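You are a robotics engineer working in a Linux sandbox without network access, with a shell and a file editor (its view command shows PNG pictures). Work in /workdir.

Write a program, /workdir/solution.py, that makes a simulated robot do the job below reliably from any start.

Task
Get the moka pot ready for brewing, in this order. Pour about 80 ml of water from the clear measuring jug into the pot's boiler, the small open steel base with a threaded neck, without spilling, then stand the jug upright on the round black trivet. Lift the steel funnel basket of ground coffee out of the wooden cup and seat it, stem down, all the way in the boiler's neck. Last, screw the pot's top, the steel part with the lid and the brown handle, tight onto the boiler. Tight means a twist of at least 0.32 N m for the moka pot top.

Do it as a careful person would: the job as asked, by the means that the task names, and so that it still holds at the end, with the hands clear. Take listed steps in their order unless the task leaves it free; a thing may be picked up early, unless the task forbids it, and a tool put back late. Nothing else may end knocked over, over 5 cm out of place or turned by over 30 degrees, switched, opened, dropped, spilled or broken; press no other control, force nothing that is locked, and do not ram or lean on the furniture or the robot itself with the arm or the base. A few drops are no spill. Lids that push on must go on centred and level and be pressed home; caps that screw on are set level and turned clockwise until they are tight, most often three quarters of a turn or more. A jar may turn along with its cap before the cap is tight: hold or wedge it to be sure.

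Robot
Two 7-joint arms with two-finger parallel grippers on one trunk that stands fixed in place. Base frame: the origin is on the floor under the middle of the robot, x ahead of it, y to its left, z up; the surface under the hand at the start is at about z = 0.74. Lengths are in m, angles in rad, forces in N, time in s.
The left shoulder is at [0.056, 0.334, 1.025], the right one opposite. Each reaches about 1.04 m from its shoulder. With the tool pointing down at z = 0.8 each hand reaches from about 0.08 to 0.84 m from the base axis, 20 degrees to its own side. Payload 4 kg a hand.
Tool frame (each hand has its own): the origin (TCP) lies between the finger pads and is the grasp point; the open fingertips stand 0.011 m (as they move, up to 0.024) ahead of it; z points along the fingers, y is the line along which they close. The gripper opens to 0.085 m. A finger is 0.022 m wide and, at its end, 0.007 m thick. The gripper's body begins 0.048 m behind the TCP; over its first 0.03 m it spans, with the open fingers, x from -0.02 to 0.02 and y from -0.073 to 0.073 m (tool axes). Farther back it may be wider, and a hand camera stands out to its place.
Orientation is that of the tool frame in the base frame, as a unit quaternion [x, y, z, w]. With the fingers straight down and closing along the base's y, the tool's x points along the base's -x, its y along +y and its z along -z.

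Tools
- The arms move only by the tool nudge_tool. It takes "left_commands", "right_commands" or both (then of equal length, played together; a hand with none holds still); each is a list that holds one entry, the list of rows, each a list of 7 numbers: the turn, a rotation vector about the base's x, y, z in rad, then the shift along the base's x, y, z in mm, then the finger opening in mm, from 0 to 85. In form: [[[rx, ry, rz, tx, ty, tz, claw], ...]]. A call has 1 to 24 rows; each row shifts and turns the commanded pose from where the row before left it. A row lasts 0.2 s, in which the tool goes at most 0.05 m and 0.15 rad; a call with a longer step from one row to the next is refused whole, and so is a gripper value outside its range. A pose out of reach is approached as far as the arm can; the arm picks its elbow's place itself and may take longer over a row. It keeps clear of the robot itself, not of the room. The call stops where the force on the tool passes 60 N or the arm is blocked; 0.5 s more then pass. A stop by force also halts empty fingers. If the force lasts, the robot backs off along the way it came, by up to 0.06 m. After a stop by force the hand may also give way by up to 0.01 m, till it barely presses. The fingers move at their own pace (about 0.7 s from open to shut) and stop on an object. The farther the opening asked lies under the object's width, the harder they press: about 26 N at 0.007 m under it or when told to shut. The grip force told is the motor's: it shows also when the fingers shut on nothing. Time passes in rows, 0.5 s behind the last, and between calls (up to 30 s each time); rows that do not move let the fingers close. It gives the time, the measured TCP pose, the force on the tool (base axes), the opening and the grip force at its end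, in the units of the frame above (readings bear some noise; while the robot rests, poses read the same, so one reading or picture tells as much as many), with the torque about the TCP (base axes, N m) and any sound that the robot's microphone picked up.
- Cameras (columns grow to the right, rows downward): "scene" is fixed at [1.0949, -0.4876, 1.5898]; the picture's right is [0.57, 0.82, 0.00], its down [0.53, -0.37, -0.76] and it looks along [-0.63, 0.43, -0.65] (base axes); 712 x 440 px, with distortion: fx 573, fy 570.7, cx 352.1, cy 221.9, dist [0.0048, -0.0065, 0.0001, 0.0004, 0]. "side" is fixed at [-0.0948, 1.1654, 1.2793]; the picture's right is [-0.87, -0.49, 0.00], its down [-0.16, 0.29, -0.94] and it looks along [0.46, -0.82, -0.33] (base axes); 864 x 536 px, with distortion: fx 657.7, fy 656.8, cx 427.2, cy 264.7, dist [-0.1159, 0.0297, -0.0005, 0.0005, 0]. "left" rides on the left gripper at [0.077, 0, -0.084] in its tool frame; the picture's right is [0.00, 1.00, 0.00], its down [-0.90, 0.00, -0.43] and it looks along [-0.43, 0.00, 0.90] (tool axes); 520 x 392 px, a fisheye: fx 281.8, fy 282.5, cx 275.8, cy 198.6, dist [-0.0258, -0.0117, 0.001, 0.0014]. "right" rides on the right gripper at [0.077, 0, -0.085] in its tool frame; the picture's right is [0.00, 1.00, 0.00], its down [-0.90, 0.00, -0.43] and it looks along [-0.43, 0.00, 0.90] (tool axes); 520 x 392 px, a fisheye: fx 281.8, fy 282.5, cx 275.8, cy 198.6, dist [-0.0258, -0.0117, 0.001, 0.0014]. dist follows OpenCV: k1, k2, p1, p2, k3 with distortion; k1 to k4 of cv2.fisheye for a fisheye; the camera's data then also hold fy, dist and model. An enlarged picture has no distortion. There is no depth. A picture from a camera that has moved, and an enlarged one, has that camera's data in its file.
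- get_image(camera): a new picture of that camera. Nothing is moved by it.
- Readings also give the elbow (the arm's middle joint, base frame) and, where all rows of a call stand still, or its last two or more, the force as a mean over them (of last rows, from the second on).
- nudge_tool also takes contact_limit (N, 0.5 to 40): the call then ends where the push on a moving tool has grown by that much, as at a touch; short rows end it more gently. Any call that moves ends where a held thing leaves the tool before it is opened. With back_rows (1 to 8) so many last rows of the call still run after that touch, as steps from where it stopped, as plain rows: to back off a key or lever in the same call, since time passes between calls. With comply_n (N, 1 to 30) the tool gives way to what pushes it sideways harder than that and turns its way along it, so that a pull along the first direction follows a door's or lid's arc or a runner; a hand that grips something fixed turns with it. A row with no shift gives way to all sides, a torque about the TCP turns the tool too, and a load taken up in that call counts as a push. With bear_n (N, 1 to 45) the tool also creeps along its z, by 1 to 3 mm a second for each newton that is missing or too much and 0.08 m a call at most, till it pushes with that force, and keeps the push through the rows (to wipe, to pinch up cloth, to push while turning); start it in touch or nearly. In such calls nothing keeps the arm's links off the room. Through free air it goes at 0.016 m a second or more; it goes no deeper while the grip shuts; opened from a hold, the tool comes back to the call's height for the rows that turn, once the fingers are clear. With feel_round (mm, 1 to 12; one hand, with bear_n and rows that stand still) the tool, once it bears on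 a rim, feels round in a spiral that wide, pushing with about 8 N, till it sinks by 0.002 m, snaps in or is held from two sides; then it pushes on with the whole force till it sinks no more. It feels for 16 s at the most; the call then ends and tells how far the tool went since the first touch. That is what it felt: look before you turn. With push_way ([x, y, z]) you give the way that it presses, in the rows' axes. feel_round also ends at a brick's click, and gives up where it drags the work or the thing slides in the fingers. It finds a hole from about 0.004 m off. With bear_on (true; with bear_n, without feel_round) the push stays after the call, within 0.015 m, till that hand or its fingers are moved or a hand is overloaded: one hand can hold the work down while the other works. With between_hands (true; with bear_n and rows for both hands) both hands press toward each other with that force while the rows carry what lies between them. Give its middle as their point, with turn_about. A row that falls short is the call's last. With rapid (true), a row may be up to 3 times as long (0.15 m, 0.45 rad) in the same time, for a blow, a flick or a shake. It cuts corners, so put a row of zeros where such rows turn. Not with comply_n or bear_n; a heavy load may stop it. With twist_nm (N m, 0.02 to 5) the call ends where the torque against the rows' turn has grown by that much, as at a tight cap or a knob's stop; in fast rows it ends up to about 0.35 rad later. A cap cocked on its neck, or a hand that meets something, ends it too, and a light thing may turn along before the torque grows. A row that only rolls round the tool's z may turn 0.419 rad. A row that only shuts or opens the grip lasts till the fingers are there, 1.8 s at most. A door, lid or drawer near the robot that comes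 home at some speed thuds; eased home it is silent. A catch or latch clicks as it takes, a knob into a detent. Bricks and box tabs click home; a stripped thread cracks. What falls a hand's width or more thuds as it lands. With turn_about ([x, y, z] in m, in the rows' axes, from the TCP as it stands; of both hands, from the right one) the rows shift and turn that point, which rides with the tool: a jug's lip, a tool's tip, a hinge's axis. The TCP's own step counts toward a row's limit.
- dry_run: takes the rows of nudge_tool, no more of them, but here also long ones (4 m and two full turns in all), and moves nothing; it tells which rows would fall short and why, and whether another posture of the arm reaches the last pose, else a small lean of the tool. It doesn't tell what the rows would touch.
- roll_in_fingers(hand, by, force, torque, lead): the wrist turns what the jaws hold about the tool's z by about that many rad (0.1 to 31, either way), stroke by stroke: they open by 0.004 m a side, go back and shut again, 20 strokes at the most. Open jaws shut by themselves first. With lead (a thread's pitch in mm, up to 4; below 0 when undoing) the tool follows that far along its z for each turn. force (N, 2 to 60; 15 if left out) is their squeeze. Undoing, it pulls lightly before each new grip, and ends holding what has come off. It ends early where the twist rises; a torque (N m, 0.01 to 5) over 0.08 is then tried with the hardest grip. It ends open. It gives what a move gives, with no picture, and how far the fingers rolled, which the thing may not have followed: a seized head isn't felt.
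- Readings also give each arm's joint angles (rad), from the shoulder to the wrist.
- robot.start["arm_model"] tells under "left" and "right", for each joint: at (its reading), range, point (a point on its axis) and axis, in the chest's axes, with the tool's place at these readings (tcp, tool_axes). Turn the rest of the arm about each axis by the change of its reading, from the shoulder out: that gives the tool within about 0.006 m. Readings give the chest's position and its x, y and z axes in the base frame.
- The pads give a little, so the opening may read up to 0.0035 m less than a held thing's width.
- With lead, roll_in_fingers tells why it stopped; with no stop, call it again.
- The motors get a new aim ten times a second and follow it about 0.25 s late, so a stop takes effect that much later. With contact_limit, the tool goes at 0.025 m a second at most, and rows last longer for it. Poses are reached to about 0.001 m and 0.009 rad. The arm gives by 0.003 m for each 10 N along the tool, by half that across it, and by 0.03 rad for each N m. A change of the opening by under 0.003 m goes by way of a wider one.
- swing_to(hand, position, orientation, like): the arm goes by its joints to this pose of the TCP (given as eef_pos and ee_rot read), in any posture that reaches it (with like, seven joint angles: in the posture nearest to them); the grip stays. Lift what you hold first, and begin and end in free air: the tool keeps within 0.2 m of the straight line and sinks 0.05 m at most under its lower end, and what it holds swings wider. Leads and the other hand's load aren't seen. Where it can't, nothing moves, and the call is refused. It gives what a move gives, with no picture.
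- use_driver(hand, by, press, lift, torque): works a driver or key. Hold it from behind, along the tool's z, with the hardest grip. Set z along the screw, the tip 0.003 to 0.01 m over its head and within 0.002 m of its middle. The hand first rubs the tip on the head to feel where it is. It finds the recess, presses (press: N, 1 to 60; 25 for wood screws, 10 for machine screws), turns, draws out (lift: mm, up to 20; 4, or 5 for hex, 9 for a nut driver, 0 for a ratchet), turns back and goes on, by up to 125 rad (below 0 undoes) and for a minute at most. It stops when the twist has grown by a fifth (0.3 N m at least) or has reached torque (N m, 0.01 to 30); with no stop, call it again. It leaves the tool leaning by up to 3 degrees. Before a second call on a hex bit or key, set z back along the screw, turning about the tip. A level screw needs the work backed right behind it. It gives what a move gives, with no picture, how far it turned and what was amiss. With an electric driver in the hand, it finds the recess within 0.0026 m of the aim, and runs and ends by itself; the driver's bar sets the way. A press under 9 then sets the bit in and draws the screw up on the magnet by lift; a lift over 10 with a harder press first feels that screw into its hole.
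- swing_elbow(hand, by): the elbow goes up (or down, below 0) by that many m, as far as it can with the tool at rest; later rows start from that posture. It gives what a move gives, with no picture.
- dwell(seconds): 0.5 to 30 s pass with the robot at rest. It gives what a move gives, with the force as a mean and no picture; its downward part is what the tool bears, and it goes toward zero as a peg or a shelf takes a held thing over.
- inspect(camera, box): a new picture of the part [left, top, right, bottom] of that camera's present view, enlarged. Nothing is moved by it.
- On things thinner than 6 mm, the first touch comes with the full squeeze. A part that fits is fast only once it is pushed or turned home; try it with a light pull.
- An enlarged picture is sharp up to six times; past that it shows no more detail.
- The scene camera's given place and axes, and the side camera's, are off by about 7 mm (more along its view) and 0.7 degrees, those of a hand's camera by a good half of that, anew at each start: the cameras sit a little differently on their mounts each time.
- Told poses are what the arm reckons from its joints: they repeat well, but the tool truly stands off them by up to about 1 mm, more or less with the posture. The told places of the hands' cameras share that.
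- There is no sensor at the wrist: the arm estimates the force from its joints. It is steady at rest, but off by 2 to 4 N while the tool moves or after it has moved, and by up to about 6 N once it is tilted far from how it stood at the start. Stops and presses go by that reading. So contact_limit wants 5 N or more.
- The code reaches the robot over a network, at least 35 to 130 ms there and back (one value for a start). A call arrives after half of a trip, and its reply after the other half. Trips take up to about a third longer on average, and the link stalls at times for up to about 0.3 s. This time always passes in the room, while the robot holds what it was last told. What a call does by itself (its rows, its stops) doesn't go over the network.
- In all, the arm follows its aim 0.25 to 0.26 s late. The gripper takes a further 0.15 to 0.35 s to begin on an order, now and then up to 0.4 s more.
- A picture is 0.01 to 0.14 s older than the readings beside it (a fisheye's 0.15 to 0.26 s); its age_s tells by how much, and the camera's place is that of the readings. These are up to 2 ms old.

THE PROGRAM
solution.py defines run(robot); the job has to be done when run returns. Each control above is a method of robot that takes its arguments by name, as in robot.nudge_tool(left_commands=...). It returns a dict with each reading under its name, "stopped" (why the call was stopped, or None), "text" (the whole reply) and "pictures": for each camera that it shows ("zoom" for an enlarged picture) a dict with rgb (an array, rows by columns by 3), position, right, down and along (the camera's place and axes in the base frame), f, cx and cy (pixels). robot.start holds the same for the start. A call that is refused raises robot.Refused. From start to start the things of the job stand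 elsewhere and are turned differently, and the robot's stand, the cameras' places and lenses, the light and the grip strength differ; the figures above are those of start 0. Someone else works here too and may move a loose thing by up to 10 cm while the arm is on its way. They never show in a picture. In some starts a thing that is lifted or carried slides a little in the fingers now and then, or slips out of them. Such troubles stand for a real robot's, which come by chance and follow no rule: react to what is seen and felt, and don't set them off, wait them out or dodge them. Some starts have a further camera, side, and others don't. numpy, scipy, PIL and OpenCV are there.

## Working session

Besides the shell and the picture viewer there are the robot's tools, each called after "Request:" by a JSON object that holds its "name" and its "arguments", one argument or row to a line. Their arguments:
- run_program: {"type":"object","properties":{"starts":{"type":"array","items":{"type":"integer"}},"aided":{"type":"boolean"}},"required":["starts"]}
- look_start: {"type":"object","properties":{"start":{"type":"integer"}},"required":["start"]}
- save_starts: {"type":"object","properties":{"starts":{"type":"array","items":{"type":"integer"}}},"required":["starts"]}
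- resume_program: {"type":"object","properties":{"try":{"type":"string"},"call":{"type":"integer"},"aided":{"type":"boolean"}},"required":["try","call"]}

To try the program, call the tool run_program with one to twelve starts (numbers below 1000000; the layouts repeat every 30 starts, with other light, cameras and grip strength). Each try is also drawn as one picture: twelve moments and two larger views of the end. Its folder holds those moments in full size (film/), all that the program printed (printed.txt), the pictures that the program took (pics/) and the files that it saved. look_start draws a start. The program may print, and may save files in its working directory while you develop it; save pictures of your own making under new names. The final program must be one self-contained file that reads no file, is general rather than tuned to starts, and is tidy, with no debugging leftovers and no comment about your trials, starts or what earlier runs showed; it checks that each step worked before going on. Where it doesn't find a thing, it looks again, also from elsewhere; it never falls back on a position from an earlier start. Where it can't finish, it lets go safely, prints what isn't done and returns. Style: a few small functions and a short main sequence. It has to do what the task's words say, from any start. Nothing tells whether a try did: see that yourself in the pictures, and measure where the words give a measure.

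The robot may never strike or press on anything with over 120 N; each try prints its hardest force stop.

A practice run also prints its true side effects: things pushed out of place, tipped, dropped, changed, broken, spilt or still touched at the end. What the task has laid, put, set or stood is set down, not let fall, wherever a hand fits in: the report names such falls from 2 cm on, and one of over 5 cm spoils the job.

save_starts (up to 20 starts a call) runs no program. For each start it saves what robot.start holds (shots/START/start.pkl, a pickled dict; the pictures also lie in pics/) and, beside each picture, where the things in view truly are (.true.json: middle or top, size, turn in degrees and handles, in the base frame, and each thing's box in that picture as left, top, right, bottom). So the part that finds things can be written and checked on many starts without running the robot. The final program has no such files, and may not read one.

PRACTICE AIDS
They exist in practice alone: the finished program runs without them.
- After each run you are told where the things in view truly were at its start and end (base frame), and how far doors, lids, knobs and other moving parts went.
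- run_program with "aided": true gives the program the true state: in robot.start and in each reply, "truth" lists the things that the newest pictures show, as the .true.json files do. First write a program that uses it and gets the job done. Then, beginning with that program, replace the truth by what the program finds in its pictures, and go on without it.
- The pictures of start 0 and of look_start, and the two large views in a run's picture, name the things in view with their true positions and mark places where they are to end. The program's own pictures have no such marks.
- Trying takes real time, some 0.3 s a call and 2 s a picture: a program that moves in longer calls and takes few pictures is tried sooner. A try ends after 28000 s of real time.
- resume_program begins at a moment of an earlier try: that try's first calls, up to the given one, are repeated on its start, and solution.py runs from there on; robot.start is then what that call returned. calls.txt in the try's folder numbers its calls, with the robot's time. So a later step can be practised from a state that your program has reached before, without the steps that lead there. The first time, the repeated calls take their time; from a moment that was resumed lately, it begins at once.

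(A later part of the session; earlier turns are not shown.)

```bash
cd /workdir && ./build.sh final && cat src/a_geometry.py src/b_vision.py
```

```text
import math
from collections import namedtuple
from functools import partial
from itertools import product

import cv2
import numpy as np
from scipy.optimize import least_squares
from scipy.spatial.transform import Rotation

UP = np.array([0.0, 0.0, 1.0])
deg = math.radians
norm = np.linalg.norm


class Setback(Exception):
    """A step did not work out."""


# ---------------------------------------------------------------- geometry

def spin(vector):
    return Rotation.from_rotvec(vector).as_matrix()


def wrap(angle):
    return (angle + math.pi) % math.tau - math.pi


def heading(azimuth):
    return np.array([math.cos(azimuth), math.sin(azimuth), 0.0])


def bearing(vector):
    return math.atan2(vector[1], vector[0])


def at_height(point, z):
    return np.array([point[0], point[1], z])


def nearby(*distances):
    """Level shifts: none, and by each distance in eight ways."""
    return [np.zeros(3)] + [far * heading(way * math.pi / 4) for far in distances for way in range(8)]


def tipped(azimuth, tilt=0.0):
    """Axes of an upright thing that faces the azimuth and is tipped forward."""
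    return spin(UP * azimuth) @ spin([0, tilt, 0])


def pointing(azimuth, lean=0.0):
    """Tool axes: camera side toward the azimuth, fingers leaning that way from straight down."""
    return tipped(azimuth, -lean) @ np.diag([1.0, -1.0, -1.0])


class Pose:
    """A place and axes; `@` carries points or another pose out of its frame."""

    def __init__(self, p=(0, 0, 0), R=np.eye(3)):
        self.p, self.R = np.array(p, float), np.array(R, float)

    def __matmul__(self, other):
        if isinstance(other, Pose):
            return Pose(self @ other.p, self.R @ other.R)
        return np.asarray(other, float) @ self.R.T + self.p

    def __add__(self, shift):
        return Pose(self.p + shift, self.R)

    def tilt(self):
        return math.acos(np.clip(self.R[2, 2], -1, 1))

    def upright(self, place):
        """An upright pose at the place that faces the same way."""
        return Pose(place, tipped(bearing(self.R[:, 0])))

    def inverse(self):
        return Pose(-self.p @ self.R, self.R.T)

    @staticmethod
    def putting(own_point, place, R):
        """The pose with axes R that has its own point at the place."""
        return Pose(place - R @ np.asarray(own_point, float), R)


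# ---------------------------------------------------------------- pictures

EYE = np.array([0.077, 0.0, -0.0845])       # a hand camera's place and line of sight, tool frame
GAZE = np.array([-0.4307, 0.0, 0.9025])
DROOP = math.atan2(-GAZE[0], GAZE[2])


class View:
    """A hand camera's picture as brightness and warmth (red against blue), read at points in space."""

    def __init__(self, picture, tool, mount=Pose()):
        axes = np.array([picture["right"], picture["down"], picture["along"]]).T
        self.picture, self.tool = picture, tool
        self.told = tool.inverse() @ Pose(picture["position"], Rotation.from_matrix(axes).as_matrix())
        self.pose = tool @ self.told @ mount
        rgb = picture["rgb"].astype(np.float32) + 6
        self.layers = np.dstack([np.log(rgb.mean(2)), (rgb[..., 0] - rgb[..., 2]) / rgb.sum(2)])

    def pixels(self, points):
        lens = self.picture
        x, y, z = np.moveaxis((self.pose.inverse() @ points).astype(np.float32), -1, 0)
        if lens.get("model") == "fisheye":
            off = np.hypot(x, y) + 1e-9
            angle = np.arctan2(off, z)
            scale = angle * np.polyval([*lens["dist"][::-1], 1], angle ** 2) / off
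        else:
            scale = 1 / np.maximum(z, 1e-3)
        return lens["cx"] + lens["f"] * x * scale, lens["cy"] + lens.get("fy", lens["f"]) * y * scale

    def reader(self, near, grain):
        """A function from points to (brightness, warmth), smoothed to the grain; NaN outside."""
        layers = cv2.GaussianBlur(self.layers, (0, 0),
                                  max(0.3, 0.4 * grain * self.picture["f"] / norm(near - self.pose.p)))

        def read(points):
            u, v = (np.atleast_2d(a).astype(np.float32) for a in self.pixels(points))
            return np.moveaxis(cv2.remap(layers, u, v, cv2.INTER_LINEAR, borderValue=(np.nan, np.nan)), -1, 0)
        return read


def ring(radius, z=0.0, count=32):
    angles = np.linspace(-math.pi, math.pi, count, endpoint=False)
    radii = radius(angles) if callable(radius) else radius
    return np.stack([radii * np.cos(angles), radii * np.sin(angles), np.full(count, z)], -1)


def sure(lead, scale):
    """How clearly, from -1 to 1, the leads of each candidate are above zero."""
    return np.nan_to_num(np.tanh(lead / scale)).mean(-1)


def rate(views, match, base, offsets, grain, pivot=(0, 0, 0)):
    """How well the pictures match a thing at each offset (shift, turn about the pivot) from base."""
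    scores = np.zeros(len(offsets))
    for view in views:
        read = view.reader(base.p, grain)
        for first in range(0, len(offsets), 4000):
            part = offsets[first:first + 4000]
            turns = (base.R @ spin(part[:, 3:])).transpose(0, 2, 1)
            places = (base @ (part[:, :3] + pivot))[:, None]
            scores[first:first + 4000] += match(lambda points: read((points - pivot) @ turns + places), grain)
    return scores / len(views)


def lattice(counts, steps):
    axes = [np.arange(-count, count + 1) * step for count, step in zip(counts, steps)]
    return np.stack(np.meshgrid(*axes, indexing="ij"), -1).reshape(-1, 6)


def fit(views, match, base, spans, grain=0.002, lever=0.05, pivot=(0, 0, 0), drag=(0, 0)):
    """The best matching pose about the spans (x, y, z, turns) round base, and its score less drag * (shift, turn)."""
    spans, best, pivot = np.array(spans, float), np.zeros(6), np.array(pivot, float)
    units = np.array([1, 1, 1, 1 / lever, 1 / lever, 1 / lever])
    counts, step = np.ceil(spans / (grain * units)), grain
    for _ in range(12):
        offsets = best + lattice(counts, step * units)
        scores = (rate(views, match, base, offsets, max(step, 0.0006), pivot)
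                  - norm(offsets.reshape(-1, 2, 3), axis=2) @ drag)
        moved, best = np.abs((offsets[scores.argmax()] - best) / units).max(), offsets[scores.argmax()]
        if moved < (counts.max() - 0.5) * step:
            step /= 2
        if step < 0.0001:
            break
        counts = (spans > 0) * 2
    return base @ Pose.putting(pivot, best[:3] + pivot, spin(best[3:])), scores.max()


def true_mount(views, necks):
    """How a camera sits off its told pose, from where it saw the boiler's neck in several views."""
    rays = [view.pose.inverse() @ neck for view, neck in zip(views, necks)]

    def misfit(guess):
        mount, neck = Pose(guess[:3], spin(guess[3:6])), [*guess[6:], TABLE + BOILER_HEIGHT]
        misses = [np.cross((view.tool @ view.told @ mount).inverse() @ neck, ray / norm(ray))
                  for view, ray in zip(views, rays)]
        return np.r_[np.ravel(misses) / 0.0005, guess[:3] / 0.003, guess[3:6] / 0.006]
    result = least_squares(misfit, np.r_[np.zeros(6), necks[0][:2]], x_scale=0.001)
    return Pose(result.x[:3], spin(result.x[3:6])), np.abs(result.fun[:-6]).max() * 0.0005


# ---------------------------------------------------------------- the things and how they look
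# Each match takes `see` (points in the thing's frame -> brightness, warmth) and the grain in metres.

TABLE, NEAR_EDGE = 0.74, 0.27         # the table's height, and the least x at which a thing is well on it
NECK_RADIUS, BOILER_HEIGHT = 0.026, 0.0615
TRIVET_RADIUS, TRIVET_HEIGHT = 0.072, 0.014
LID_RADIUS, LID_HEIGHT = 0.0408, 0.092
FLANGE_RADII = (0.0244, 0.0274)
CUP_RADIUS, CUP_HEIGHT = 0.035, 0.076
STANDING = Pose([0.011, 0, 0.012], tipped(0, deg(13)))      # the funnel's flange from the cup's mouth: on the rim,
LYING = Pose([0.0165, 0, -0.0065], tipped(0, deg(54)))      # and fallen over inside
JUG_HEIGHT = 0.145
WATER_RADIUS = 0.034


def match_neck(see, grain):
    """The boiler's bright rim round its darker inside; origin in the middle of the rim."""
    return sure(see(ring(NECK_RADIUS + grain))[0] - see(ring(NECK_RADIUS - grain))[0], 0.9)


def match_near_neck(see, grain):
    """From close above: the half of the rim that faces x, whose dark top ends at the bright thread."""
    inner, outer = (see(ring(0.0275 + side * grain, 0, 48)[13:36])[0] for side in (-1, 1))
    return sure(outer - inner, 0.9)


def match_boiler(see, grain):
    inside, shoulder = see(ring(0.014, 0, 12)), see(ring(0.032, -0.016, 12))
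    table = see(ring(0.06, -BOILER_HEIGHT, 12))
    return (3 * match_neck(see, grain) + sure(table[1] - inside[1], 0.06)
            + sure(shoulder[0] - inside[0], 0.5) + sure(table[0] - inside[0] + 0.2, 0.3)) / 6


def match_trivet(see, grain):
    """A colourless slatted disc on the wood; origin in the middle of its top."""
    edge, table = (see(ring(TRIVET_RADIUS + side * (grain + 0.001), -0.003)) for side in (-1, 1))
    slats = see(ring(0.045))
    return np.minimum(sure(table[1] - edge[1] + 0.1 * (table[0] - edge[0]), 0.08),
                      0.6 + 0.4 * sure(0.1 - slats[1], 0.04))


def match_lid(see, grain):
    """A round steel lid; origin in the middle of its edge."""
    inner, outer = see(ring(LID_RADIUS - grain)), see(ring(LID_RADIUS + grain))
    return sure(np.abs(inner[0] - outer[0]) + 3 * (outer[1] - inner[1]), 0.6)


def match_top(see, grain):
    knob, steel = see(ring(0.0065, 0.024, 16)), see(ring(0.029, 0.003, 16))
    return (2 * match_lid(see, grain) + sure(knob[1] - steel[1], 0.08) + sure(0.07 - steel[1], 0.04)) / 4


def match_held_top(see, grain):
    """The lid and its dark knob as the camera of the hand that holds it sees them, x toward that camera."""
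    inner, outer = (see(ring(0.0092 + side * grain, 0, 16) @ tipped(0, deg(56)).T + 0.0225 * UP) for side in (-1, 1))
    return (2 * match_lid(see, grain) + sure(outer[0] - inner[0], 0.4)) / 3


def match_top_handle(see, grain):
    """The top's steel arm and brown handle along its x, the spout opposite."""
    def stands_out(points, aside):
        points = np.array(points)
        return see(points), (see(points + [0, aside, 0]) + see(points - [0, aside, 0])) / 2
    arm, beside_arm = stands_out([[x, 0, -0.001] for x in (0.044, 0.047, 0.05, 0.053)], 0.009)
    grip, beside_grip = stands_out([[x, 0, -0.004] for x in (0.06, 0.063, 0.066, 0.069)], 0.013)
    spout, beside_spout = stands_out([[x, 0, -0.003] for x in (-0.043, -0.045)], 0.02)
    return (sure(beside_arm[1] - arm[1], 0.1) + sure(0.07 - arm[1], 0.04) + sure(grip[1] - 0.07, 0.04)
            + sure(grip[1] - beside_grip[1], 0.1) + sure(beside_spout[0] - spout[0], 0.5)) / 5


def match_jar(see, grain):
    """A jar's plain bright lid; origin in the middle of its top."""
    inner, outer, middle = see(ring(0.042 - grain)), see(ring(0.046 + grain)), see(ring(0.02))
    return np.minimum(sure(inner[0] - outer[0], 0.3), sure(0.05 - middle[1], 0.03))


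def match_funnel(see, grain):
    """A steel flange round brown grounds; origin in the middle of the flange."""
    low, high = FLANGE_RADII
    inset = min(grain, (high - low) / 2)
    within, inner, outer, beyond = (see(ring(r, 0, 40)) for r in (low - grain, low + inset, high - inset, high + grain))
    grounds = see(ring(0.014, 0, 40))
    edges = (2 * sure(inner[0] - within[0], 0.7) + sure(np.abs(outer[0] - beyond[0]), 0.5)) / 3
    return np.minimum(edges, sure(grounds[1] - inner[1] - 0.08, 0.05))


def match_lying_funnel(see, grain):
    """The cup's rim round its shaded inside, and the raised half of the flange; origin in the cup's mouth."""
    within, flange = (np.tensordot([1, -3], see(LYING @ -ring(FLANGE_RADII[0] + more, 0, 60)[17:44]), 1)
                      for more in (-grain, min(grain, 0.0015)))
    shade, rim = (see(ring(CUP_RADIUS + side * grain))[0] for side in (-1, 1))
    return (sure(flange - within, 0.7) + sure(rim - shade, 0.4)) / 2


def jug_rim(grow, spout=0.0125):
    return ring(lambda a: 0.0592 + grow + spout * np.exp(-np.abs(a / 0.27) ** 1.5), JUG_HEIGHT - 0.001, 64)


def match_rim(see, grain, spout=0.0125):
    """The jug's rim, a dark and colourless line; origin under the jug's axis, x toward the spout."""
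    wide = 0.0012 + 1.5 * grain
    line, inner, outer = (np.tensordot([1, 3], see(jug_rim(grow, spout)), 1) for grow in (0, -wide, wide))
    return sure(np.minimum(inner, outer) - line, 0.3)


def match_jug(see, grain):
    water, table = see(ring(0.044, 0.033, 16)), see(ring(0.064, 0.033, 16))
    return (2 * match_rim(see, grain, 0) + sure(table[1] - water[1], 0.08)) / 3


def water_level(view, neck):
    """The water's height over the table, from its far edge against the boiler's dark wall; 0 where none shows."""
    eye, heights = view.pose.p, np.arange(0.004, 0.046, 0.00025)
    arc = ring(WATER_RADIUS, 0, 160)[50:111] @ tipped(bearing(neck - eye)).T
    edges = at_height(neck, TABLE) + arc + heights[:, None, None] * UP
    in_mouth = eye + (edges - eye) * (neck[2] - eye[2]) / (edges[..., 2:] - eye[2])
    hidden = norm(in_mouth - neck, axis=-1) > NECK_RADIUS - 0.0015
    profile = np.ma.median(np.ma.array(view.reader(neck, 0.0006)(edges)[0], mask=hidden), axis=1).filled(np.nan)
    steps = np.nan_to_num(np.correlate(profile, np.repeat([0.1, 0, -0.1], [10, 1, 10]), "valid"))
    return heights[steps.argmax() + 10] if steps.max() > 0.3 and steps.argmax() > 2 else 0.0
```

```bash
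cd /workdir && cat src/c_arm.py src/d_find.py
```

```text
# ---------------------------------------------------------------- arms

UPPER_ARM, FOREARM, HAND = 0.421, 0.314, 0.31
INWARD, WRIST_RANGES, WRIST_SPAN = 1.65, (3.05, 2.04, 3.05), (0.26, 0.725)
CRUISE, SWING_FLOOR = 1.02, 0.975
PINCH_WIDTHS = {"handle": (0.016, 0.028), "jug": (0.003, 0.025), "funnel": (0.049, 0.061), "top": (0.076, 0.088)}
BALLS = {                                    # what moves, covered by balls: x, y, z, radius in its own frame
    "hand": [[0, -0.04, 0.005, 0.015], [0, 0.04, 0.005, 0.015], [0, -0.045, -0.04, 0.025], [0, 0.045, -0.04, 0.025],
             [-0.01, 0, -0.1, 0.05], [0.08, 0, -0.1, 0.025], [0, 0, -0.2, 0.05], [0, 0, -0.31, 0.06]],
    "jug": [[0, 0, 0.05, 0.058], [0, 0, 0.11, 0.061], [0.055, 0, 0.135, 0.02], [0.03, 0, 0.016, 0.028],
            [-0.088, 0, 0.05, 0.014], [-0.088, 0, 0.125, 0.014]],
    "funnel": [[0, 0, -0.01, 0.03], [0, 0, -0.05, 0.008]],
    "top": [[0, 0, -0.015, 0.046], [0, 0, -0.068, 0.038], [0.062, 0, -0.03, 0.028]],
}
TRUNK = [[0, 0, 2, 0.06], [0.06, 0.33, 1.2, 0.08], [0.06, -0.33, 1.2, 0.08]]      # x, y, top, radius


class Arm:
    def __init__(self, robot, side):
        self.robot, self.side = robot, side
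        self.sign = 1 if side == "right" else -1
        self.shoulder = np.array([0.056, -0.334 * self.sign, 1.025])
        self.opening, self.mount, self.failed = 85.0, Pose(), []
        self.wrist_flipped = False                   # whether slanting poses are to be taken with the wrist bent back
        self.holding, self.held = None, Pose()       # the name of what it holds, and that thing's pose in the tool
        self.read(robot.start)
        self.lens = View(robot.start["pictures"][side], self.pose)

    def read(self, reply):
        def get(name):
            return np.array(reply[f"{self.side}_{name}"], float)
        self.pose = Pose(get("eef_pos"), Rotation.from_quat(get("ee_rot")).as_matrix())
        self.force, self.torque, self.elbow = get("wrist_force"), get("ft_torque"), get("elbow")
        self.joints = get("joint angles") * np.resize([self.sign, 1], 7)      # counted as the right arm's are
        self.width, self.roll = float(get("grip_width")), self.joints[6]

    def call(self, tool, **arguments):
        reply = getattr(self.robot, tool)(**arguments)
        if self.side + "_eef_pos" in reply:
            self.read(reply)
        return reply

    def commands(self, rows):
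        return {self.side + "_commands": [[[*map(float, row), self.opening] for row in rows]]}

    def send(self, rows, **limits):
        """Play rows of turn and shift; returns why they were stopped, or None."""
        for first in range(0, len(rows), 24):
            stopped = self.call("nudge_tool", **self.commands(rows[first:first + 24]), **limits)["stopped"]
            if stopped and "left the tool" in stopped:
                self.check_grip()
                raise Setback("the work has slipped")
            if stopped:
                return stopped

    def move(self, *poses, step=0.04, turn=0.13, **limits):
        """Go through the poses and settle; returns why the move was stopped, or None."""
        return self.send(rows_through([self.pose, *poses], step, turn) + [np.zeros(6)], **limits)

    def go(self, *poses, **pace):
        """A move that has to arrive."""
        stopped = self.move(*poses, **pace)
        if not stopped and apart(self.pose, poses[-1]) > 0.003:
            stopped = self.move(poses[-1], **pace)
        if stopped or apart(self.pose, poses[-1]) > 0.01:
            self.give_up(poses[-1], stopped or "out of reach")

    def give_up(self, goal, why):
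        self.failed.append(goal)
        raise Setback(f"the {self.side} hand does not get where it should ({why})")

    def has_failed(self, goal):
        return any(apart(goal, other) < 0.06 for other in self.failed)

    def route(self, goal, floor, bow=0.0):
        """Poses that cross over toward the goal at the floor height, as far as the reach allows, bowed to the left."""
        def raised(pose):
            higher = [pose + UP * lift for lift in np.arange(floor - pose.p[2], 0, -0.01)]
            return next((high for high in higher if self.strain(high) < max(0.95, self.strain(pose))), pose)
        start, end = raised(self.pose), raised(goal)
        (lean0, twist0), (lean1, twist1) = lean_and_twist(start), lean_and_twist(end)
        upright = max(norm(lean0), norm(lean1)) < deg(35)
        about = upright * (self.plane(end) + self.roll_at(end) - self.plane(start) - self.roll)
        turn, shift = about + wrap(twist1 - twist0 - about), end.p - start.p
        return [Pose(start.p + shift * u + 4 * u * (1 - u) * bow * np.cross(UP, shift),
                     pointing(twist0 + turn * u) @ spin(lean0 + (lean1 - lean0) * u)) for u in np.linspace(0, 1, 13)]

    def fly(self, goal, floor=CRUISE, bow=0.0, **pace):
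        """Rise to the floor height, cross over, and come down to the goal."""
        way = self.route(goal, floor, bow)[::2]
        if not self.holding and min(way[0].p[2], way[-1].p[2]) > SWING_FLOOR and self.swing(way[0], way[-1]):
            return self.go(goal, **pace) if apart(self.pose, goal) > 0.003 else None
        trial = self.commands(rows_through([self.pose, *way, goal], 1, 1))
        if not self.has_failed(goal) and "fall short" in self.call("dry_run", **trial)["text"]:
            self.give_up(goal, "the way is out of reach")
        self.go(*way, goal, **pace)
        sunk = self.shoulder[2] + UPPER_ARM * math.cos(self.posture(goal)[1]) - self.elbow[2]
        if sunk > 0.02:
            self.call("swing_elbow", hand=self.side, by=float(min(sunk, 0.3)))

    def swing(self, start, end):
        """Cross by the joints, which leaves the elbow up; says whether the robot would."""
        if apart(self.pose, start) > 0.003:
            self.move(start)
        like = self.posture(end) * np.resize([self.sign, 1], 7)
        try:
            self.call("swing_to", hand=self.side, position=end.p.tolist(), like=like.tolist(),
                      orientation=Rotation.from_matrix(end.R).as_quat().tolist())
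        except self.robot.Refused:
            return False
        return True

    def rest(self):
        """Go out of the way, to where the camera overlooks this side of the table."""
        self.fly(Pose([0.36, -0.6 * self.sign, 1.18], pointing(deg(20) * self.sign, deg(22))), floor=1.15)

    def grip(self, millimetres):
        self.opening = float(millimetres)
        self.send([np.zeros(6)])

    def shut_on(self, name, pose, middle=(0, 0, 0)):
        """Pinch the thing at the pose, which draws the middle of its pinched part between the fingers."""
        self.grip(max(0, 1000 * PINCH_WIDTHS[name][0] - 4))      # the full squeeze, but no snap if the thing slips
        self.holding, self.held = name, self.pose.inverse() @ pose
        self.held.p[1] -= (self.held @ middle)[1]
        self.check_grip()

    def check_grip(self):
        name = self.holding
        if name and not PINCH_WIDTHS[name][0] < self.width < PINCH_WIDTHS[name][1]:
            self.holding = None
            raise Setback(f"the {name} is not in the fingers")

    def let_go(self, opening, *retreat):
        self.grip(opening)
        self.holding = None
        self.move(*retreat, step=0.015)

    def load(self):
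        """The pose of the held thing."""
        return self.pose @ self.held

    def placing(self, pose):
        """The tool pose that gives the held thing this pose."""
        return pose @ self.held.inverse()

    def look(self, target=None, size=None):
        """The hand camera's whole view, or an enlarged one of a ball round the target."""
        if target is None:
            return View(self.call("get_image", camera=self.side)["pictures"][self.side], self.pose, self.mount)
        own, corner = self.pose.inverse() @ target, np.array(self.lens.layers.shape[1::-1]) - 1
        half = np.clip(self.lens.picture["f"] * size / norm(own - EYE), 20, corner.min() / 2)
        middle = np.clip(self.lens.pixels(self.lens.tool @ own), half, corner - half)
        reply = self.call("inspect", camera=self.side, box=[int(edge) for edge in (*middle - half, *middle + half)])
        return View(reply["pictures"]["zoom"], self.pose, self.mount)

    def plane(self, pose):
        return bearing(wrist(pose) - self.shoulder)

    def posture(self, pose):
        """The joint angles, counted as the right arm's are, that give a tool pose with the elbow up."""
        span = wrist(pose) - self.shoulder
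        elbow = math.acos(np.clip((span @ span - UPPER_ARM ** 2 - FOREARM ** 2) / (2 * UPPER_ARM * FOREARM), -1, 1))
        shoulder = (math.acos(span[2] / norm(span))
                    - math.atan2(FOREARM * math.sin(elbow), UPPER_ARM + FOREARM * math.cos(elbow)))
        hand = tipped(bearing(span), shoulder + elbow).T @ pose.R
        rough = wrap(lean_and_twist(pose)[1] - bearing(span))
        if self.wrist_flipped and pose.R[2, 2] > -0.8:
            side, rough = -1, 0
        else:
            side = math.copysign(1, math.cos(bearing(hand[2]) - rough))
        return np.array([bearing(span), shoulder, 0, elbow, -bearing(side * hand[:, 2]),
                         side * math.acos(np.clip(hand[2, 2], -1, 1)), rough + wrap(bearing(side * hand[2]) - rough)])

    def roll_at(self, pose):
        return self.posture(pose)[6]

    def strain(self, pose):
        """How near a tool pose comes to the arm's limits, with the elbow up: 1 is at them."""
        joints, span = self.posture(pose), norm(wrist(pose) - self.shoulder)
        return max(self.sign * joints[0] / INWARD, *np.abs(joints[4:]) / WRIST_RANGES,
                   abs(2 * span - sum(WRIST_SPAN)) / np.ptp(WRIST_SPAN))

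    def burden(self, poses, pillars=()):
        """A cost of tool poses for nearing the arm's limits or bringing the hand near the pillars."""
        strain = max(map(self.strain, poses))
        return (0.2 * strain + (max(0, strain - 0.75) / 0.2) ** 2 + 1.5 * any(map(self.has_failed, poses))
                + crowding(poses, BALLS["hand"], [*pillars, *TRUNK]))


def wrist(pose):
    return pose.p - HAND * pose.R[:, 2]


def apart(one, other):
    """The distance of two poses, a radian counting as 0.2 m."""
    return max(norm(one.p - other.p), 0.2 * Rotation.from_matrix(one.R.T @ other.R).magnitude())


def rows_through(poses, step, turn):
    rows = []
    for last, pose in zip(poses, poses[1:]):
        shift, rotation = pose.p - last.p, Rotation.from_matrix(pose.R @ last.R.T).as_rotvec()
        count = max(1, math.ceil(max(norm(shift) / step, norm(rotation) / turn)))
        rows += [np.r_[rotation, shift * 1000] / count] * count
    return rows


def lean_and_twist(pose):
    """A tool pose as its lean from straight down (a rotation vector in its own axes) and its azimuth."""
    axis = np.cross(-UP, pose.R[:, 2])
    lean = axis / (norm(axis) + 1e-12) * math.atan2(norm(axis), -pose.R[2, 2])
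    return lean @ pose.R, bearing(spin(-lean) @ pose.R[:, 0])


def crowding(poses, balls, pillars, total=max):
    """A cost for balls (x, y, z, radius), carried by the poses, that come near pillars (x, y, top, radius)."""
    if not len(pillars):
        return 0.0
    balls, pillars = np.array(balls), np.array(pillars)
    offsets = np.array([pose @ balls[:, :3] for pose in poses])[:, :, None] - pillars[:, :3]
    beside = np.maximum(norm(offsets[..., :2], axis=-1) - pillars[:, 3], 0)
    gaps = (np.hypot(beside, np.maximum(offsets[..., 2], 0)) - balls[:, 3:]).min(axis=(1, 2))
    return total((np.maximum(0, 0.03 - gaps) / 0.015) ** 2)


def viewpoint(target, distance, R, sight=GAZE):
    """The tool pose with axes R from which the camera has the target along the given line of sight."""
    return Pose.putting(EYE + distance * np.asarray(sight), target, R)


# ---------------------------------------------------------------- finding things

def settle_jug(view, pose):
    pose, _ = fit([view], partial(match_rim, spout=0), pose, [0.008, 0.008, 0.006, 0, 0, 0])
    pose, _ = fit([view], match_rim, pose, [0.002, 0.002, 0.002, 0, 0, math.pi], lever=0.07)
    return fit([view], match_rim, pose, [0.002, 0.002, 0.002, 0, 0, 0.05], 0.001, 0.07)


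def settle_top(view, pose):
    return fit([view], match_top_handle, pose, [0, 0, 0, 0, 0, math.pi])[0], rate(
        [view], match_top, pose, np.zeros((1, 6)), 0.001)[0]


def settle_funnel(view, pose, sunk=0.0):
    rough, _ = fit([view], match_funnel, pose, [0.006, 0.006, sunk, 0.3, 0.3, 0], 0.003, 0.02, drag=(0, 0.3))
    return fit([view], match_funnel, rough, [0.002, 0.002, sunk / 3, 0.1, 0.1, 0], 0.001, 0.02)


# match, height of the thing's origin, radius of a picture of it, least score in a wide and in a near view, finer fit
Kind = namedtuple("Kind", "match height size hint enough settle", defaults=[None])
KINDS = {
    "jug": Kind(match_jug, TABLE, 0.1, 0.22, 0.36, settle_jug),
    "boiler": Kind(match_boiler, TABLE + BOILER_HEIGHT, 0.05, 0.3, 0.45),
    "trivet": Kind(match_trivet, TABLE + TRIVET_HEIGHT, 0.1, 0.42, 0.5),
    "funnel": Kind(match_funnel, TABLE + 0.088, 0.055, 0.18, 0.5, settle_funnel),
    "top": Kind(match_top, TABLE + LID_HEIGHT, 0.085, 0.39, 0.55, settle_top),
    "jar": Kind(match_jar, TABLE + 0.131, 0.07, 0.6, 0.55),
}
PILLARS = {                                  # x, y, top, radius in each thing's frame
    "jug": [[0, 0, JUG_HEIGHT, 0.061], [0.05, 0, JUG_HEIGHT, 0.023], [-0.085, 0, 0.14, 0.017]],
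    "boiler": [[0, 0, 0, 0.04]], "funnel": [[0, 0, 0.008, 0.048]], "jar": [[0, 0, 0, 0.05]],
    "top": [[0, 0, 0.032, 0.045], [0.06, 0, 0, 0.02]], "trivet": [[0, 0, 0, TRIVET_RADIUS]],
}
STATIONS = [                                 # hand, camera's x and y, the fingers' lean
    ("right", 0.33, -0.28, 22), ("left", 0.33, 0.26, 22), ("left", 0.62, 0.16, 32), ("right", 0.52, -0.2, 25),
    ("right", 0.3, -0.48, 15), ("left", 0.32, 0.46, 15), ("left", 0.4, 0.06, 15), ("right", 0.68, -0.05, 32)]


class Bench:
    """The two arms, and where the things were last seen."""

    def __init__(self, robot):
        self.robot, self.left, self.right = robot, Arm(robot, "left"), Arm(robot, "right")
        self.places, self.kinds, self.lost = {}, dict(KINDS), {"jug", "boiler", "trivet", "funnel", "top"}
        self.vain_searches = 0
        self.doubted = np.zeros(3)                       # the place that a last look did not bear out
        self.poured_to = deg(56)                         # the jug's tilt up to which nothing more runs out
        self.screwer, self.turned = None, 0.0            # the hand that screws the top on, and how far it has
        self.twists = []                                 # the twist that it has felt on the way

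    def pillars(self, *but):
        return [[*self.places[name] @ part[:3], part[3]] for name, parts in PILLARS.items()
                if name in self.places and name not in but for part in parts]

    def confirm(self, arm, name, place):
        """Fit the thing in an enlarged picture of the place; says whether it is there."""
        kind = self.kinds[name]
        view = arm.look(place + UP * JUG_HEIGHT * (name == "jug"), kind.size)
        pose, score = fit([view], kind.match, Pose(place), [0.02, 0.02, 0, 0, 0, 0])
        if kind.settle:
            pose, score = kind.settle(view, pose)
        if score < kind.enough or abs(pose.p[2] - place[2]) > 0.015:
            return False
        self.places[name] = pose
        self.lost.discard(name)
        return True

    def scan(self, arm, view, name, middle, reach):
        """Try the likeliest spots of a wide view, within the reach (x, y) of the middle."""
        kind = self.kinds[name]
        offsets = lattice(np.r_[np.array(reach) / 0.004, np.zeros(4)].round(), [0.004] * 6)
        base = Pose(at_height(middle, kind.height))
        scores = rate([view], kind.match, base, offsets, 0.003)
        for _ in range(3):
            best = offsets[scores.argmax()]
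            if scores.max() > kind.hint and self.confirm(arm, name, base @ best[:3]):
                return True
            scores[norm(offsets - best, axis=1) < 0.04] = -1
        return False

    def survey(self):
        """Look over the table with the free hands, from one station after another, till nothing is missing."""
        for side, x, y, lean in STATIONS:
            arm = getattr(self, side)
            if self.lost and not arm.holding:
                arm.fly(Pose.putting(EYE, [x, y, 1.3], pointing(0, deg(lean))), floor=1.15)
                view = arm.look()
                for name in sorted(self.lost):
                    self.scan(arm, view, name, [x + 0.13, y], [0.24, 0.4])
        for arm in (self.left, self.right):
            if not arm.holding:
                arm.rest()
        self.vain_searches = self.vain_searches + 1 if self.lost else 0
        if self.lost:
            raise Setback("could not find the " + " or the ".join(sorted(self.lost)))

    def refind(self, arm, name):
        """Find a thing where it was or near there; returns how far it has moved."""
        before = self.places[name].p
        last = at_height(before, self.kinds[name].height)
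        if not (self.confirm(arm, name, last) or self.scan(arm, arm.look(), name, last, [0.14, 0.14])):
            self.lost.add(name)
            raise Setback(f"lost sight of the {name}")
        return norm(self.places[name].p - before)

    def bring(self, arm, goal, short=0.0):
        """Take an empty hand to the goal high up, a loaded one to it or short of it by a low way that is clear."""
        if not arm.holding:
            return arm.fly(goal)
        pillars, low = [*self.pillars(arm.holding), *TRUNK], min(arm.pose.p[2], goal.p[2])

        def cost(choice):
            way = arm.route(goal, *choice)
            loads, places = [pose @ arm.held for pose in way], [pose.p for pose in (arm.pose, *way, goal)]
            length, overhang = norm(np.diff(places, axis=0), axis=1).sum(), NEAR_EDGE - min(load.p[0] for load in loads)
            return (arm.burden(way) + 12 * choice[0] + 3 * length + 30 * max(0, overhang)
                    + crowding(way, BALLS["hand"], pillars, sum) + crowding(loads, BALLS[arm.holding], pillars, sum))
        choice = min(((low + lift, bow) for lift in (0, 0.025, 0.05, 0.08, 0.12, 0.17, 0.23)
                      for bow in (0, -0.12, 0.12, -0.25, 0.25, -0.45, 0.45)), key=cost)
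        if not short:
            return arm.fly(goal, *choice, step=0.024, turn=0.08)
        stops = [pose for pose in arm.route(goal, *choice) if norm((pose.p - goal.p)[:2]) > short]
        if stops:
            self.bring(arm, stops[-1])

    def close_in(self, arm, name, plan):
        """Go to the lookout that the plan gives for the thing's place, till the thing is seen to have stayed."""
        for _ in range(4):
            self.bring(arm, plan(self.places[name]))
            if self.refind(arm, name) < 0.02:
                return self.places[name]
        raise Setback(f"the {name} keeps moving")

    def make_sure(self, arm, name):
        """A last look, past whatever is in the way by now, that the thing is still where it was."""
        kind, place = self.kinds[name], self.places[name]
        seen, score = fit([arm.look(place.p, kind.size)], kind.match, place, [0.012, 0.012, 0, 0, 0, 0])
        if (score < 0.25 or norm(seen.p - place.p) > 0.008) and norm(self.doubted - place.p) > 0.005:
            self.doubted = place.p
            raise Setback(f"the {name} seems to have been moved")

    def note(self, name, pose, looks_like=None):
        """Keep where a thing has been put, and what it looks like there."""
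        self.places[name] = pose
        self.kinds[name] = (looks_like or self.kinds[name])._replace(height=pose.p[2])

    def true_up_camera(self, arm):
        """Find how the hand's camera really sits by looking at the boiler from all round."""
        views, necks = [], []
        for twist, distance, aside in ((-100, 0.27, 20), (-60, 0.42, 0), (0, 0.27, -20), (60, 0.42, -20),
                                       (100, 0.27, 20), (40, 0.3, 0)):
            neck = self.places["boiler"].p
            sight = spin([deg(aside), 0, 0]) @ spin([0, deg(8), 0]) @ GAZE
            facing = pointing(bearing(neck - arm.shoulder) + deg(twist), deg(20))
            leans = [deg(lean) * heading(deg(way)) for lean in (0, 12, 24) for way in range(0, 360, 45)]
            arm.fly(min((viewpoint(neck, distance, spin(lean) @ facing, sight) for lean in leans),
                        key=lambda pose: arm.burden([pose], self.pillars())), floor=0.98)
            view = arm.look(neck, 0.05)
            pose, score = fit([view], match_neck, Pose(neck), [0.016, 0.016, 0.004, 0, 0, 0])
            if score > 0.4:
                views, necks = views + [view], necks + [pose.p]
            elif self.refind(arm, "boiler") > 0.02:
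                raise Setback("the boiler has moved")
        mount, miss = true_mount(views, necks) if len(views) > 4 else (None, math.inf)
        if miss > 0.002:
            raise Setback(f"the {arm.side} camera's views of the boiler do not agree")
        arm.mount = mount
        self.refind(arm, "boiler")
        arm.rest()
```

```bash
cd /workdir && cat src/e_jug.py
```

```text
# ---------------------------------------------------------------- the jug

LIP, TOE = np.array([0.0725, 0, JUG_HEIGHT]), np.array([0.0525, 0, 0])
# The tool in the jug's frame: level, with a finger through the handle, so that the jug hangs on it if it slides;
# on the way there; and pinching the handle from above, to slide the jug round.
HOOKED = Pose([-0.096, -0.004, 0.106], pointing(deg(90), deg(90)))
UNHOOKED, OVER_JUG = HOOKED + [-0.002, -0.05, 0], Pose([-0.04, -0.12, 0.24], pointing(deg(90), deg(60)))
FROM_ABOVE = [Pose([-0.089, 0, 0.125], pointing(0, deg(-15))), Pose([-0.089, 0, 0.125], pointing(math.pi, deg(15)))]
CARRY_TILT = deg(25)    # tipped so, the jug pries at the fingers less, yet is far from running over
WANTED_ML, ML_PER_RADIAN, BOILER_FLOOR = 80.0, 1100.0, 0.0045


def rocking(jug):
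    """The upright jug, tipped more and more over the front of its foot."""
    return [Pose.putting(TOE, jug @ TOE, jug.R @ tipped(0, tilt)) for tilt in np.linspace(0, CARRY_TILT, 6)]


def hovering(jug):
    """The jug as it is carried, over where it stands."""
    return rocking(jug)[-1] + 0.07 * UP


def pick_burden(bench, jug):
    """The cost of taking the jug, or of leaving it, where it stands so."""
    hover, pillars = hovering(jug), bench.pillars("jug", "trivet")
    return (bench.right.burden([jug @ UNHOOKED, jug @ HOOKED, hover @ HOOKED], pillars)
            + crowding([jug, hover], BALLS["jug"], pillars))


def plan_turn(bench, jug):
    """The tool poses that slide the jug round by its handle till a finger can be put through that."""
    arm, pillars, facing, plans = bench.right, bench.pillars("jug"), bearing(jug.R[:, 0]), []
    goals = [(azimuth, shift) for azimuth in np.radians(np.arange(-60, 50, 10)) for shift in nearby(0.05)]
    costs = [pick_burden(bench, Pose(jug.p + shift, tipped(azimuth))) + 6 * norm(shift) for azimuth, shift in goals]
    for index in np.argsort(costs)[:12]:
        azimuth, shift = goals[index]
        short = wrap(azimuth - facing)
        for angle in (short, short - math.copysign(math.tau, short)):
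            jugs = [Pose(jug.p + shift * min(1, 2 * u), tipped(facing + angle * u)) for u in np.linspace(0, 1, 17)]
            for hold in FROM_ABOVE:
                hand = [pose @ hold for pose in jugs]
                jump = np.abs(np.diff([arm.roll_at(pose) for pose in hand])).max()
                plans.append((costs[index] + arm.burden(hand, pillars) + 0.1 * abs(angle) + 100 * (jump > 1)
                              + crowding(jugs[2:], BALLS["jug"], pillars), hand))
    return min(plans, key=lambda plan: plan[0])[1]


def turn_jug(bench):
    arm = bench.right
    arm.opening = 50.0

    def lookout(jug):
        twist = lean_and_twist(plan_turn(bench, jug)[0])[1]
        return min((viewpoint(jug @ (JUG_HEIGHT * UP), 0.27, pointing(twist, deg(lean))) for lean in (5, 15, 25)),
                   key=arm.strain)
    jug = bench.close_in(arm, "jug", lookout)
    hand = plan_turn(bench, jug)
    arm.fly(hand[0] + UP * 0.06, floor=0.97)
    arm.go(hand[0], step=0.005, contact_limit=12)
    arm.shut_on("handle", jug)
    arm.move(*hand, step=0.012, turn=0.1)
    bench.places["jug"] = arm.load().upright(at_height(arm.load().p, jug.p[2]))
    arm.let_go(50, arm.pose + UP * 0.07)


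def unhook(arm):
    """Draw the finger out of the handle and rise; where it does not come out, keep hold of the jug."""
    back = arm.pose @ HOOKED.inverse() @ UNHOOKED
    arm.grip(24)
    try:
        arm.go(back, step=0.015)
    except Setback:
        arm.shut_on("jug", arm.pose @ HOOKED.inverse(), HOOKED.p)
        raise
    arm.holding = None
    arm.move(back + UP * 0.08, step=0.015)


def take_jug(bench):
    arm = bench.right
    arm.wrist_flipped = True
    if pick_burden(bench, bench.places["jug"]) > 0.7:
        turn_jug(bench)
    arm.opening = 24.0
    arm.rest()
    jug = bench.close_in(arm, "jug", lambda jug: jug @ OVER_JUG)
    if pick_burden(bench, jug) > 2 or arm.joints[5] > 0:
        raise Setback("the jug's handle is out of reach")
    arm.go(jug @ (UNHOOKED + [0, -0.02, 0.06]), jug @ UNHOOKED, step=0.02)
    try:
        arm.go(jug @ (HOOKED + [-0.002, 0, 0]), step=0.005, contact_limit=12)
        arm.shut_on("jug", arm.pose @ HOOKED.inverse(), HOOKED.p)
    except Setback:
        unhook(arm)
        raise
    arm.go(*map(arm.placing, [*rocking(arm.load()), hovering(jug)]), step=0.01, turn=0.05)
    arm.check_grip()


def set_jug_down(bench, jug):
    """Rock the jug upright on the front of its foot, lower it till it stands, and draw the finger out of its handle."""
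    arm = bench.right
    bench.bring(arm, arm.placing(hovering(jug)))
    arm.check_grip()
    standing = arm.placing(jug)
    standing.p[2] = min(standing.p[2], (jug @ HOOKED).p[2]) - 0.012
    if not arm.move(*[arm.placing(pose + UP * 0.005) for pose in rocking(jug)[::-1]],
                    step=0.006, turn=0.045, contact_limit=20):
        arm.move(standing, step=0.002, contact_limit=10)
    if apart(arm.pose, standing) > 0.03 or arm.load().tilt() > deg(5):
        arm.move(arm.pose + UP * 0.03, arm.placing(hovering(jug)), step=0.01, turn=0.05)
        arm.give_up(jug @ HOOKED, "the jug does not come to stand")
    arm.move(arm.pose + UP * 0.002)
    bench.note("jug", jug)
    unhook(arm)


def park_jug(bench, arm):
    """Stand the jug on a free spot of the table near where it is."""
    here = arm.load().upright(at_height(arm.load().p, TABLE))

    def cost(jug):
        return (pick_burden(bench, jug) + crowding([jug], BALLS["jug"], bench.pillars("jug"))
                + 6 * norm(jug.p - here.p) + 100 * max(0, NEAR_EDGE - jug.p[0]))
    set_jug_down(bench, min((here @ Pose(shift, tipped(deg(turn))) for shift in nearby(0.06, 0.12, 0.18, 0.24)
                             for turn in (0, -20, -40)), key=cost))


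def pouring(neck, azimuth, tilt):
    """The jug clear of the table, its lip low over the boiler's mouth."""
    R = tipped(azimuth, tilt)
    height = max(neck[2] + 0.014, TABLE + 0.022 + (R @ (LIP - TOE))[2])
    return Pose.putting(LIP, at_height(neck - 0.007 * heading(azimuth), height), R)


def waiting(neck, azimuth):
    """The jug higher than the boiler and a little short of it, before the pour and after it."""
    return pouring(neck, azimuth, CARRY_TILT) + (0.048 * UP - 0.02 * heading(azimuth))


def plan_pour(bench):
    """Which way the spout is to face, and from where the left hand is to watch the boiler fill."""
    arm, neck, pillars = bench.right, bench.places["boiler"].p, bench.pillars("jug", "boiler", "trivet")

    def pour_cost(azimuth):
        jugs = [waiting(neck, azimuth), *(pouring(neck, azimuth, deg(tilt)) for tilt in (49, 70))]
        return (arm.burden([jug @ HOOKED for jug in jugs], pillars)
                + crowding(jugs, BALLS["jug"], [*pillars, *TRUNK]) + 0.5 * (azimuth - deg(50)) ** 2)
    azimuth = min(np.radians(np.arange(-30, 90, 5)), key=pour_cost)
    watches = [(turn, viewpoint(neck, distance, pointing(azimuth + math.pi + turn, deg(38) + DROOP)))
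               for turn in np.radians(np.arange(-70, 81, 10)) for distance in (0.3, 0.38)]
    return azimuth, min(watches, key=lambda watch: bench.left.burden([watch[1]], pillars) + 0.3 * watch[0] ** 2)[1]


def bring_jug(bench):
    """Carry the jug up to the boiler, the left hand watching; returns the way that the spout faces."""
    left, right = bench.left, bench.right
    for _ in range(4):
        bench.close_in(left, "boiler", lambda neck: plan_pour(bench)[1])
        azimuth = plan_pour(bench)[0]
        bench.bring(right, right.placing(waiting(bench.places["boiler"].p, azimuth)))
        right.check_grip()
        if bench.refind(left, "boiler") < 0.015:
            return azimuth
    raise Setback("the boiler keeps moving")


def watch_jug(arm, watcher):
    """Note how the jug lies in the arm's fingers, as the other hand's camera sees its rim."""
    arm.check_grip()
    jug = arm.load()
    seen, score = fit([watcher.look(jug @ (JUG_HEIGHT * UP), 0.09)], match_rim, jug, [0, 0.008, 0.008, 0.08, 0.08, 0],
                      lever=0.08, pivot=HOOKED.p, drag=(12, 0.3))
    if score < 0.15:
        raise Setback("cannot make out the jug in the hand")
    if norm(seen @ LIP - jug @ LIP) > 0.004:
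        arm.held = arm.pose.inverse() @ seen


def millilitres(arm, neck):
    """The water in the boiler, as the arm's camera sees it."""
    view = arm.look(neck, 0.045)
    seen, score = fit([view], match_neck, Pose(neck), [0.004, 0.004, 0, 0, 0, 0], 0.001)
    if score < 0.3 or norm(seen.p - neck) > 0.005:
        raise Setback("the boiler has moved")
    return max(0.0, water_level(view, seen.p) - BOILER_FLOOR) * math.pi * WATER_RADIUS ** 2 * 1e6


def trickle(bench, azimuth, water):
    """Tip the jug a little further whenever the flow ebbs, and back once the boiler nears the wanted level."""
    left, right, neck = bench.left, bench.right, bench.places["boiler"].p

    def tip(*tilts):
        return right.move(*[right.placing(pouring(neck, azimuth, tilt)) for tilt in tilts], step=0.012, turn=0.05)

    def tip_and_watch(tilt):
        """Returns the tilt that the jug has come to, after making up for a slide in the fingers."""
        if tilt > deg(72) or tip(tilt):
            raise Setback("the pour does not go as it should")
        watch_jug(right, left)
        tilt = min(tilt, right.load().tilt())
        if apart(right.load(), pouring(neck, azimuth, tilt)) > 0.003:
            tip(tilt)
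        return tilt
    tilt, rise = deg(49), 0.0
    try:
        tilt = tip_and_watch(tilt)
        while water + 0.5 * np.clip(rise, 0, 12) < WANTED_ML - 4:
            if rise < 3:
                further = np.clip(0.8 * (WANTED_ML - water) / ML_PER_RADIAN, deg(0.5), deg(1.5))
                tilt = tip_and_watch(max(tilt + further, min(tilt + deg(4), bench.poured_to)))
            else:
                right.call("dwell", seconds=0.5)
            before, water = water, millilitres(left, neck)
            rise = water - before
    finally:
        bench.poured_to = max(bench.poured_to, tilt - deg(2))
        tip(max(tilt - deg(6), deg(49)), deg(49))
        right.move(right.placing(waiting(neck, azimuth)), step=0.015, turn=0.07)


def pour_water(bench):
    if not bench.right.holding:
        take_jug(bench)
    azimuth, neck = bring_jug(bench), bench.places["boiler"].p
    water = millilitres(bench.left, neck)
    if water < WANTED_ML - 9:
        trickle(bench, azimuth, water)
        water = millilitres(bench.left, neck)
    if water < WANTED_ML - 9:
        raise Setback("the boiler holds too little water")
    print(f"The boiler holds about {water:.0f} ml of water{', too much' if water > WANTED_ML + 15 else ''}.")


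def plan_stand(bench):
    """How the jug is to stand on the trivet: within the arm's reach, and clear of the work at the boiler."""
    trivet, neck = bench.places["trivet"].p, bench.places["boiler"].p
    jugs = [Pose(trivet + shift * heading(bearing(trivet - neck)), tipped(azimuth))
            for azimuth in np.radians(np.arange(-80, 80, 5)) for shift in (0, 0.012)]
    return min(jugs, key=lambda jug: pick_burden(bench, jug) + 20 * norm(jug.p - trivet)
               + crowding([jug], BALLS["jug"], [[*neck[:2], 1.0, 0.08]]))


def stand_jug(bench):
    left, right = bench.left, bench.right
    left.rest()
    if not right.holding:
        take_jug(bench)
    if norm(right.load().p - bench.places["trivet"].p) < 0.14:
        bench.bring(right, right.placing(waiting(bench.places["boiler"].p, plan_pour(bench)[0])))
    bench.bring(right, right.placing(hovering(plan_stand(bench))), short=0.13)
    bench.refind(left, "trivet")
    jug = plan_stand(bench)
    set_jug_down(bench, jug)
    right.go(jug @ OVER_JUG)
    if bench.refind(right, "jug") > 0.025:
        raise Setback("the jug does not stand in the middle of the trivet")
```

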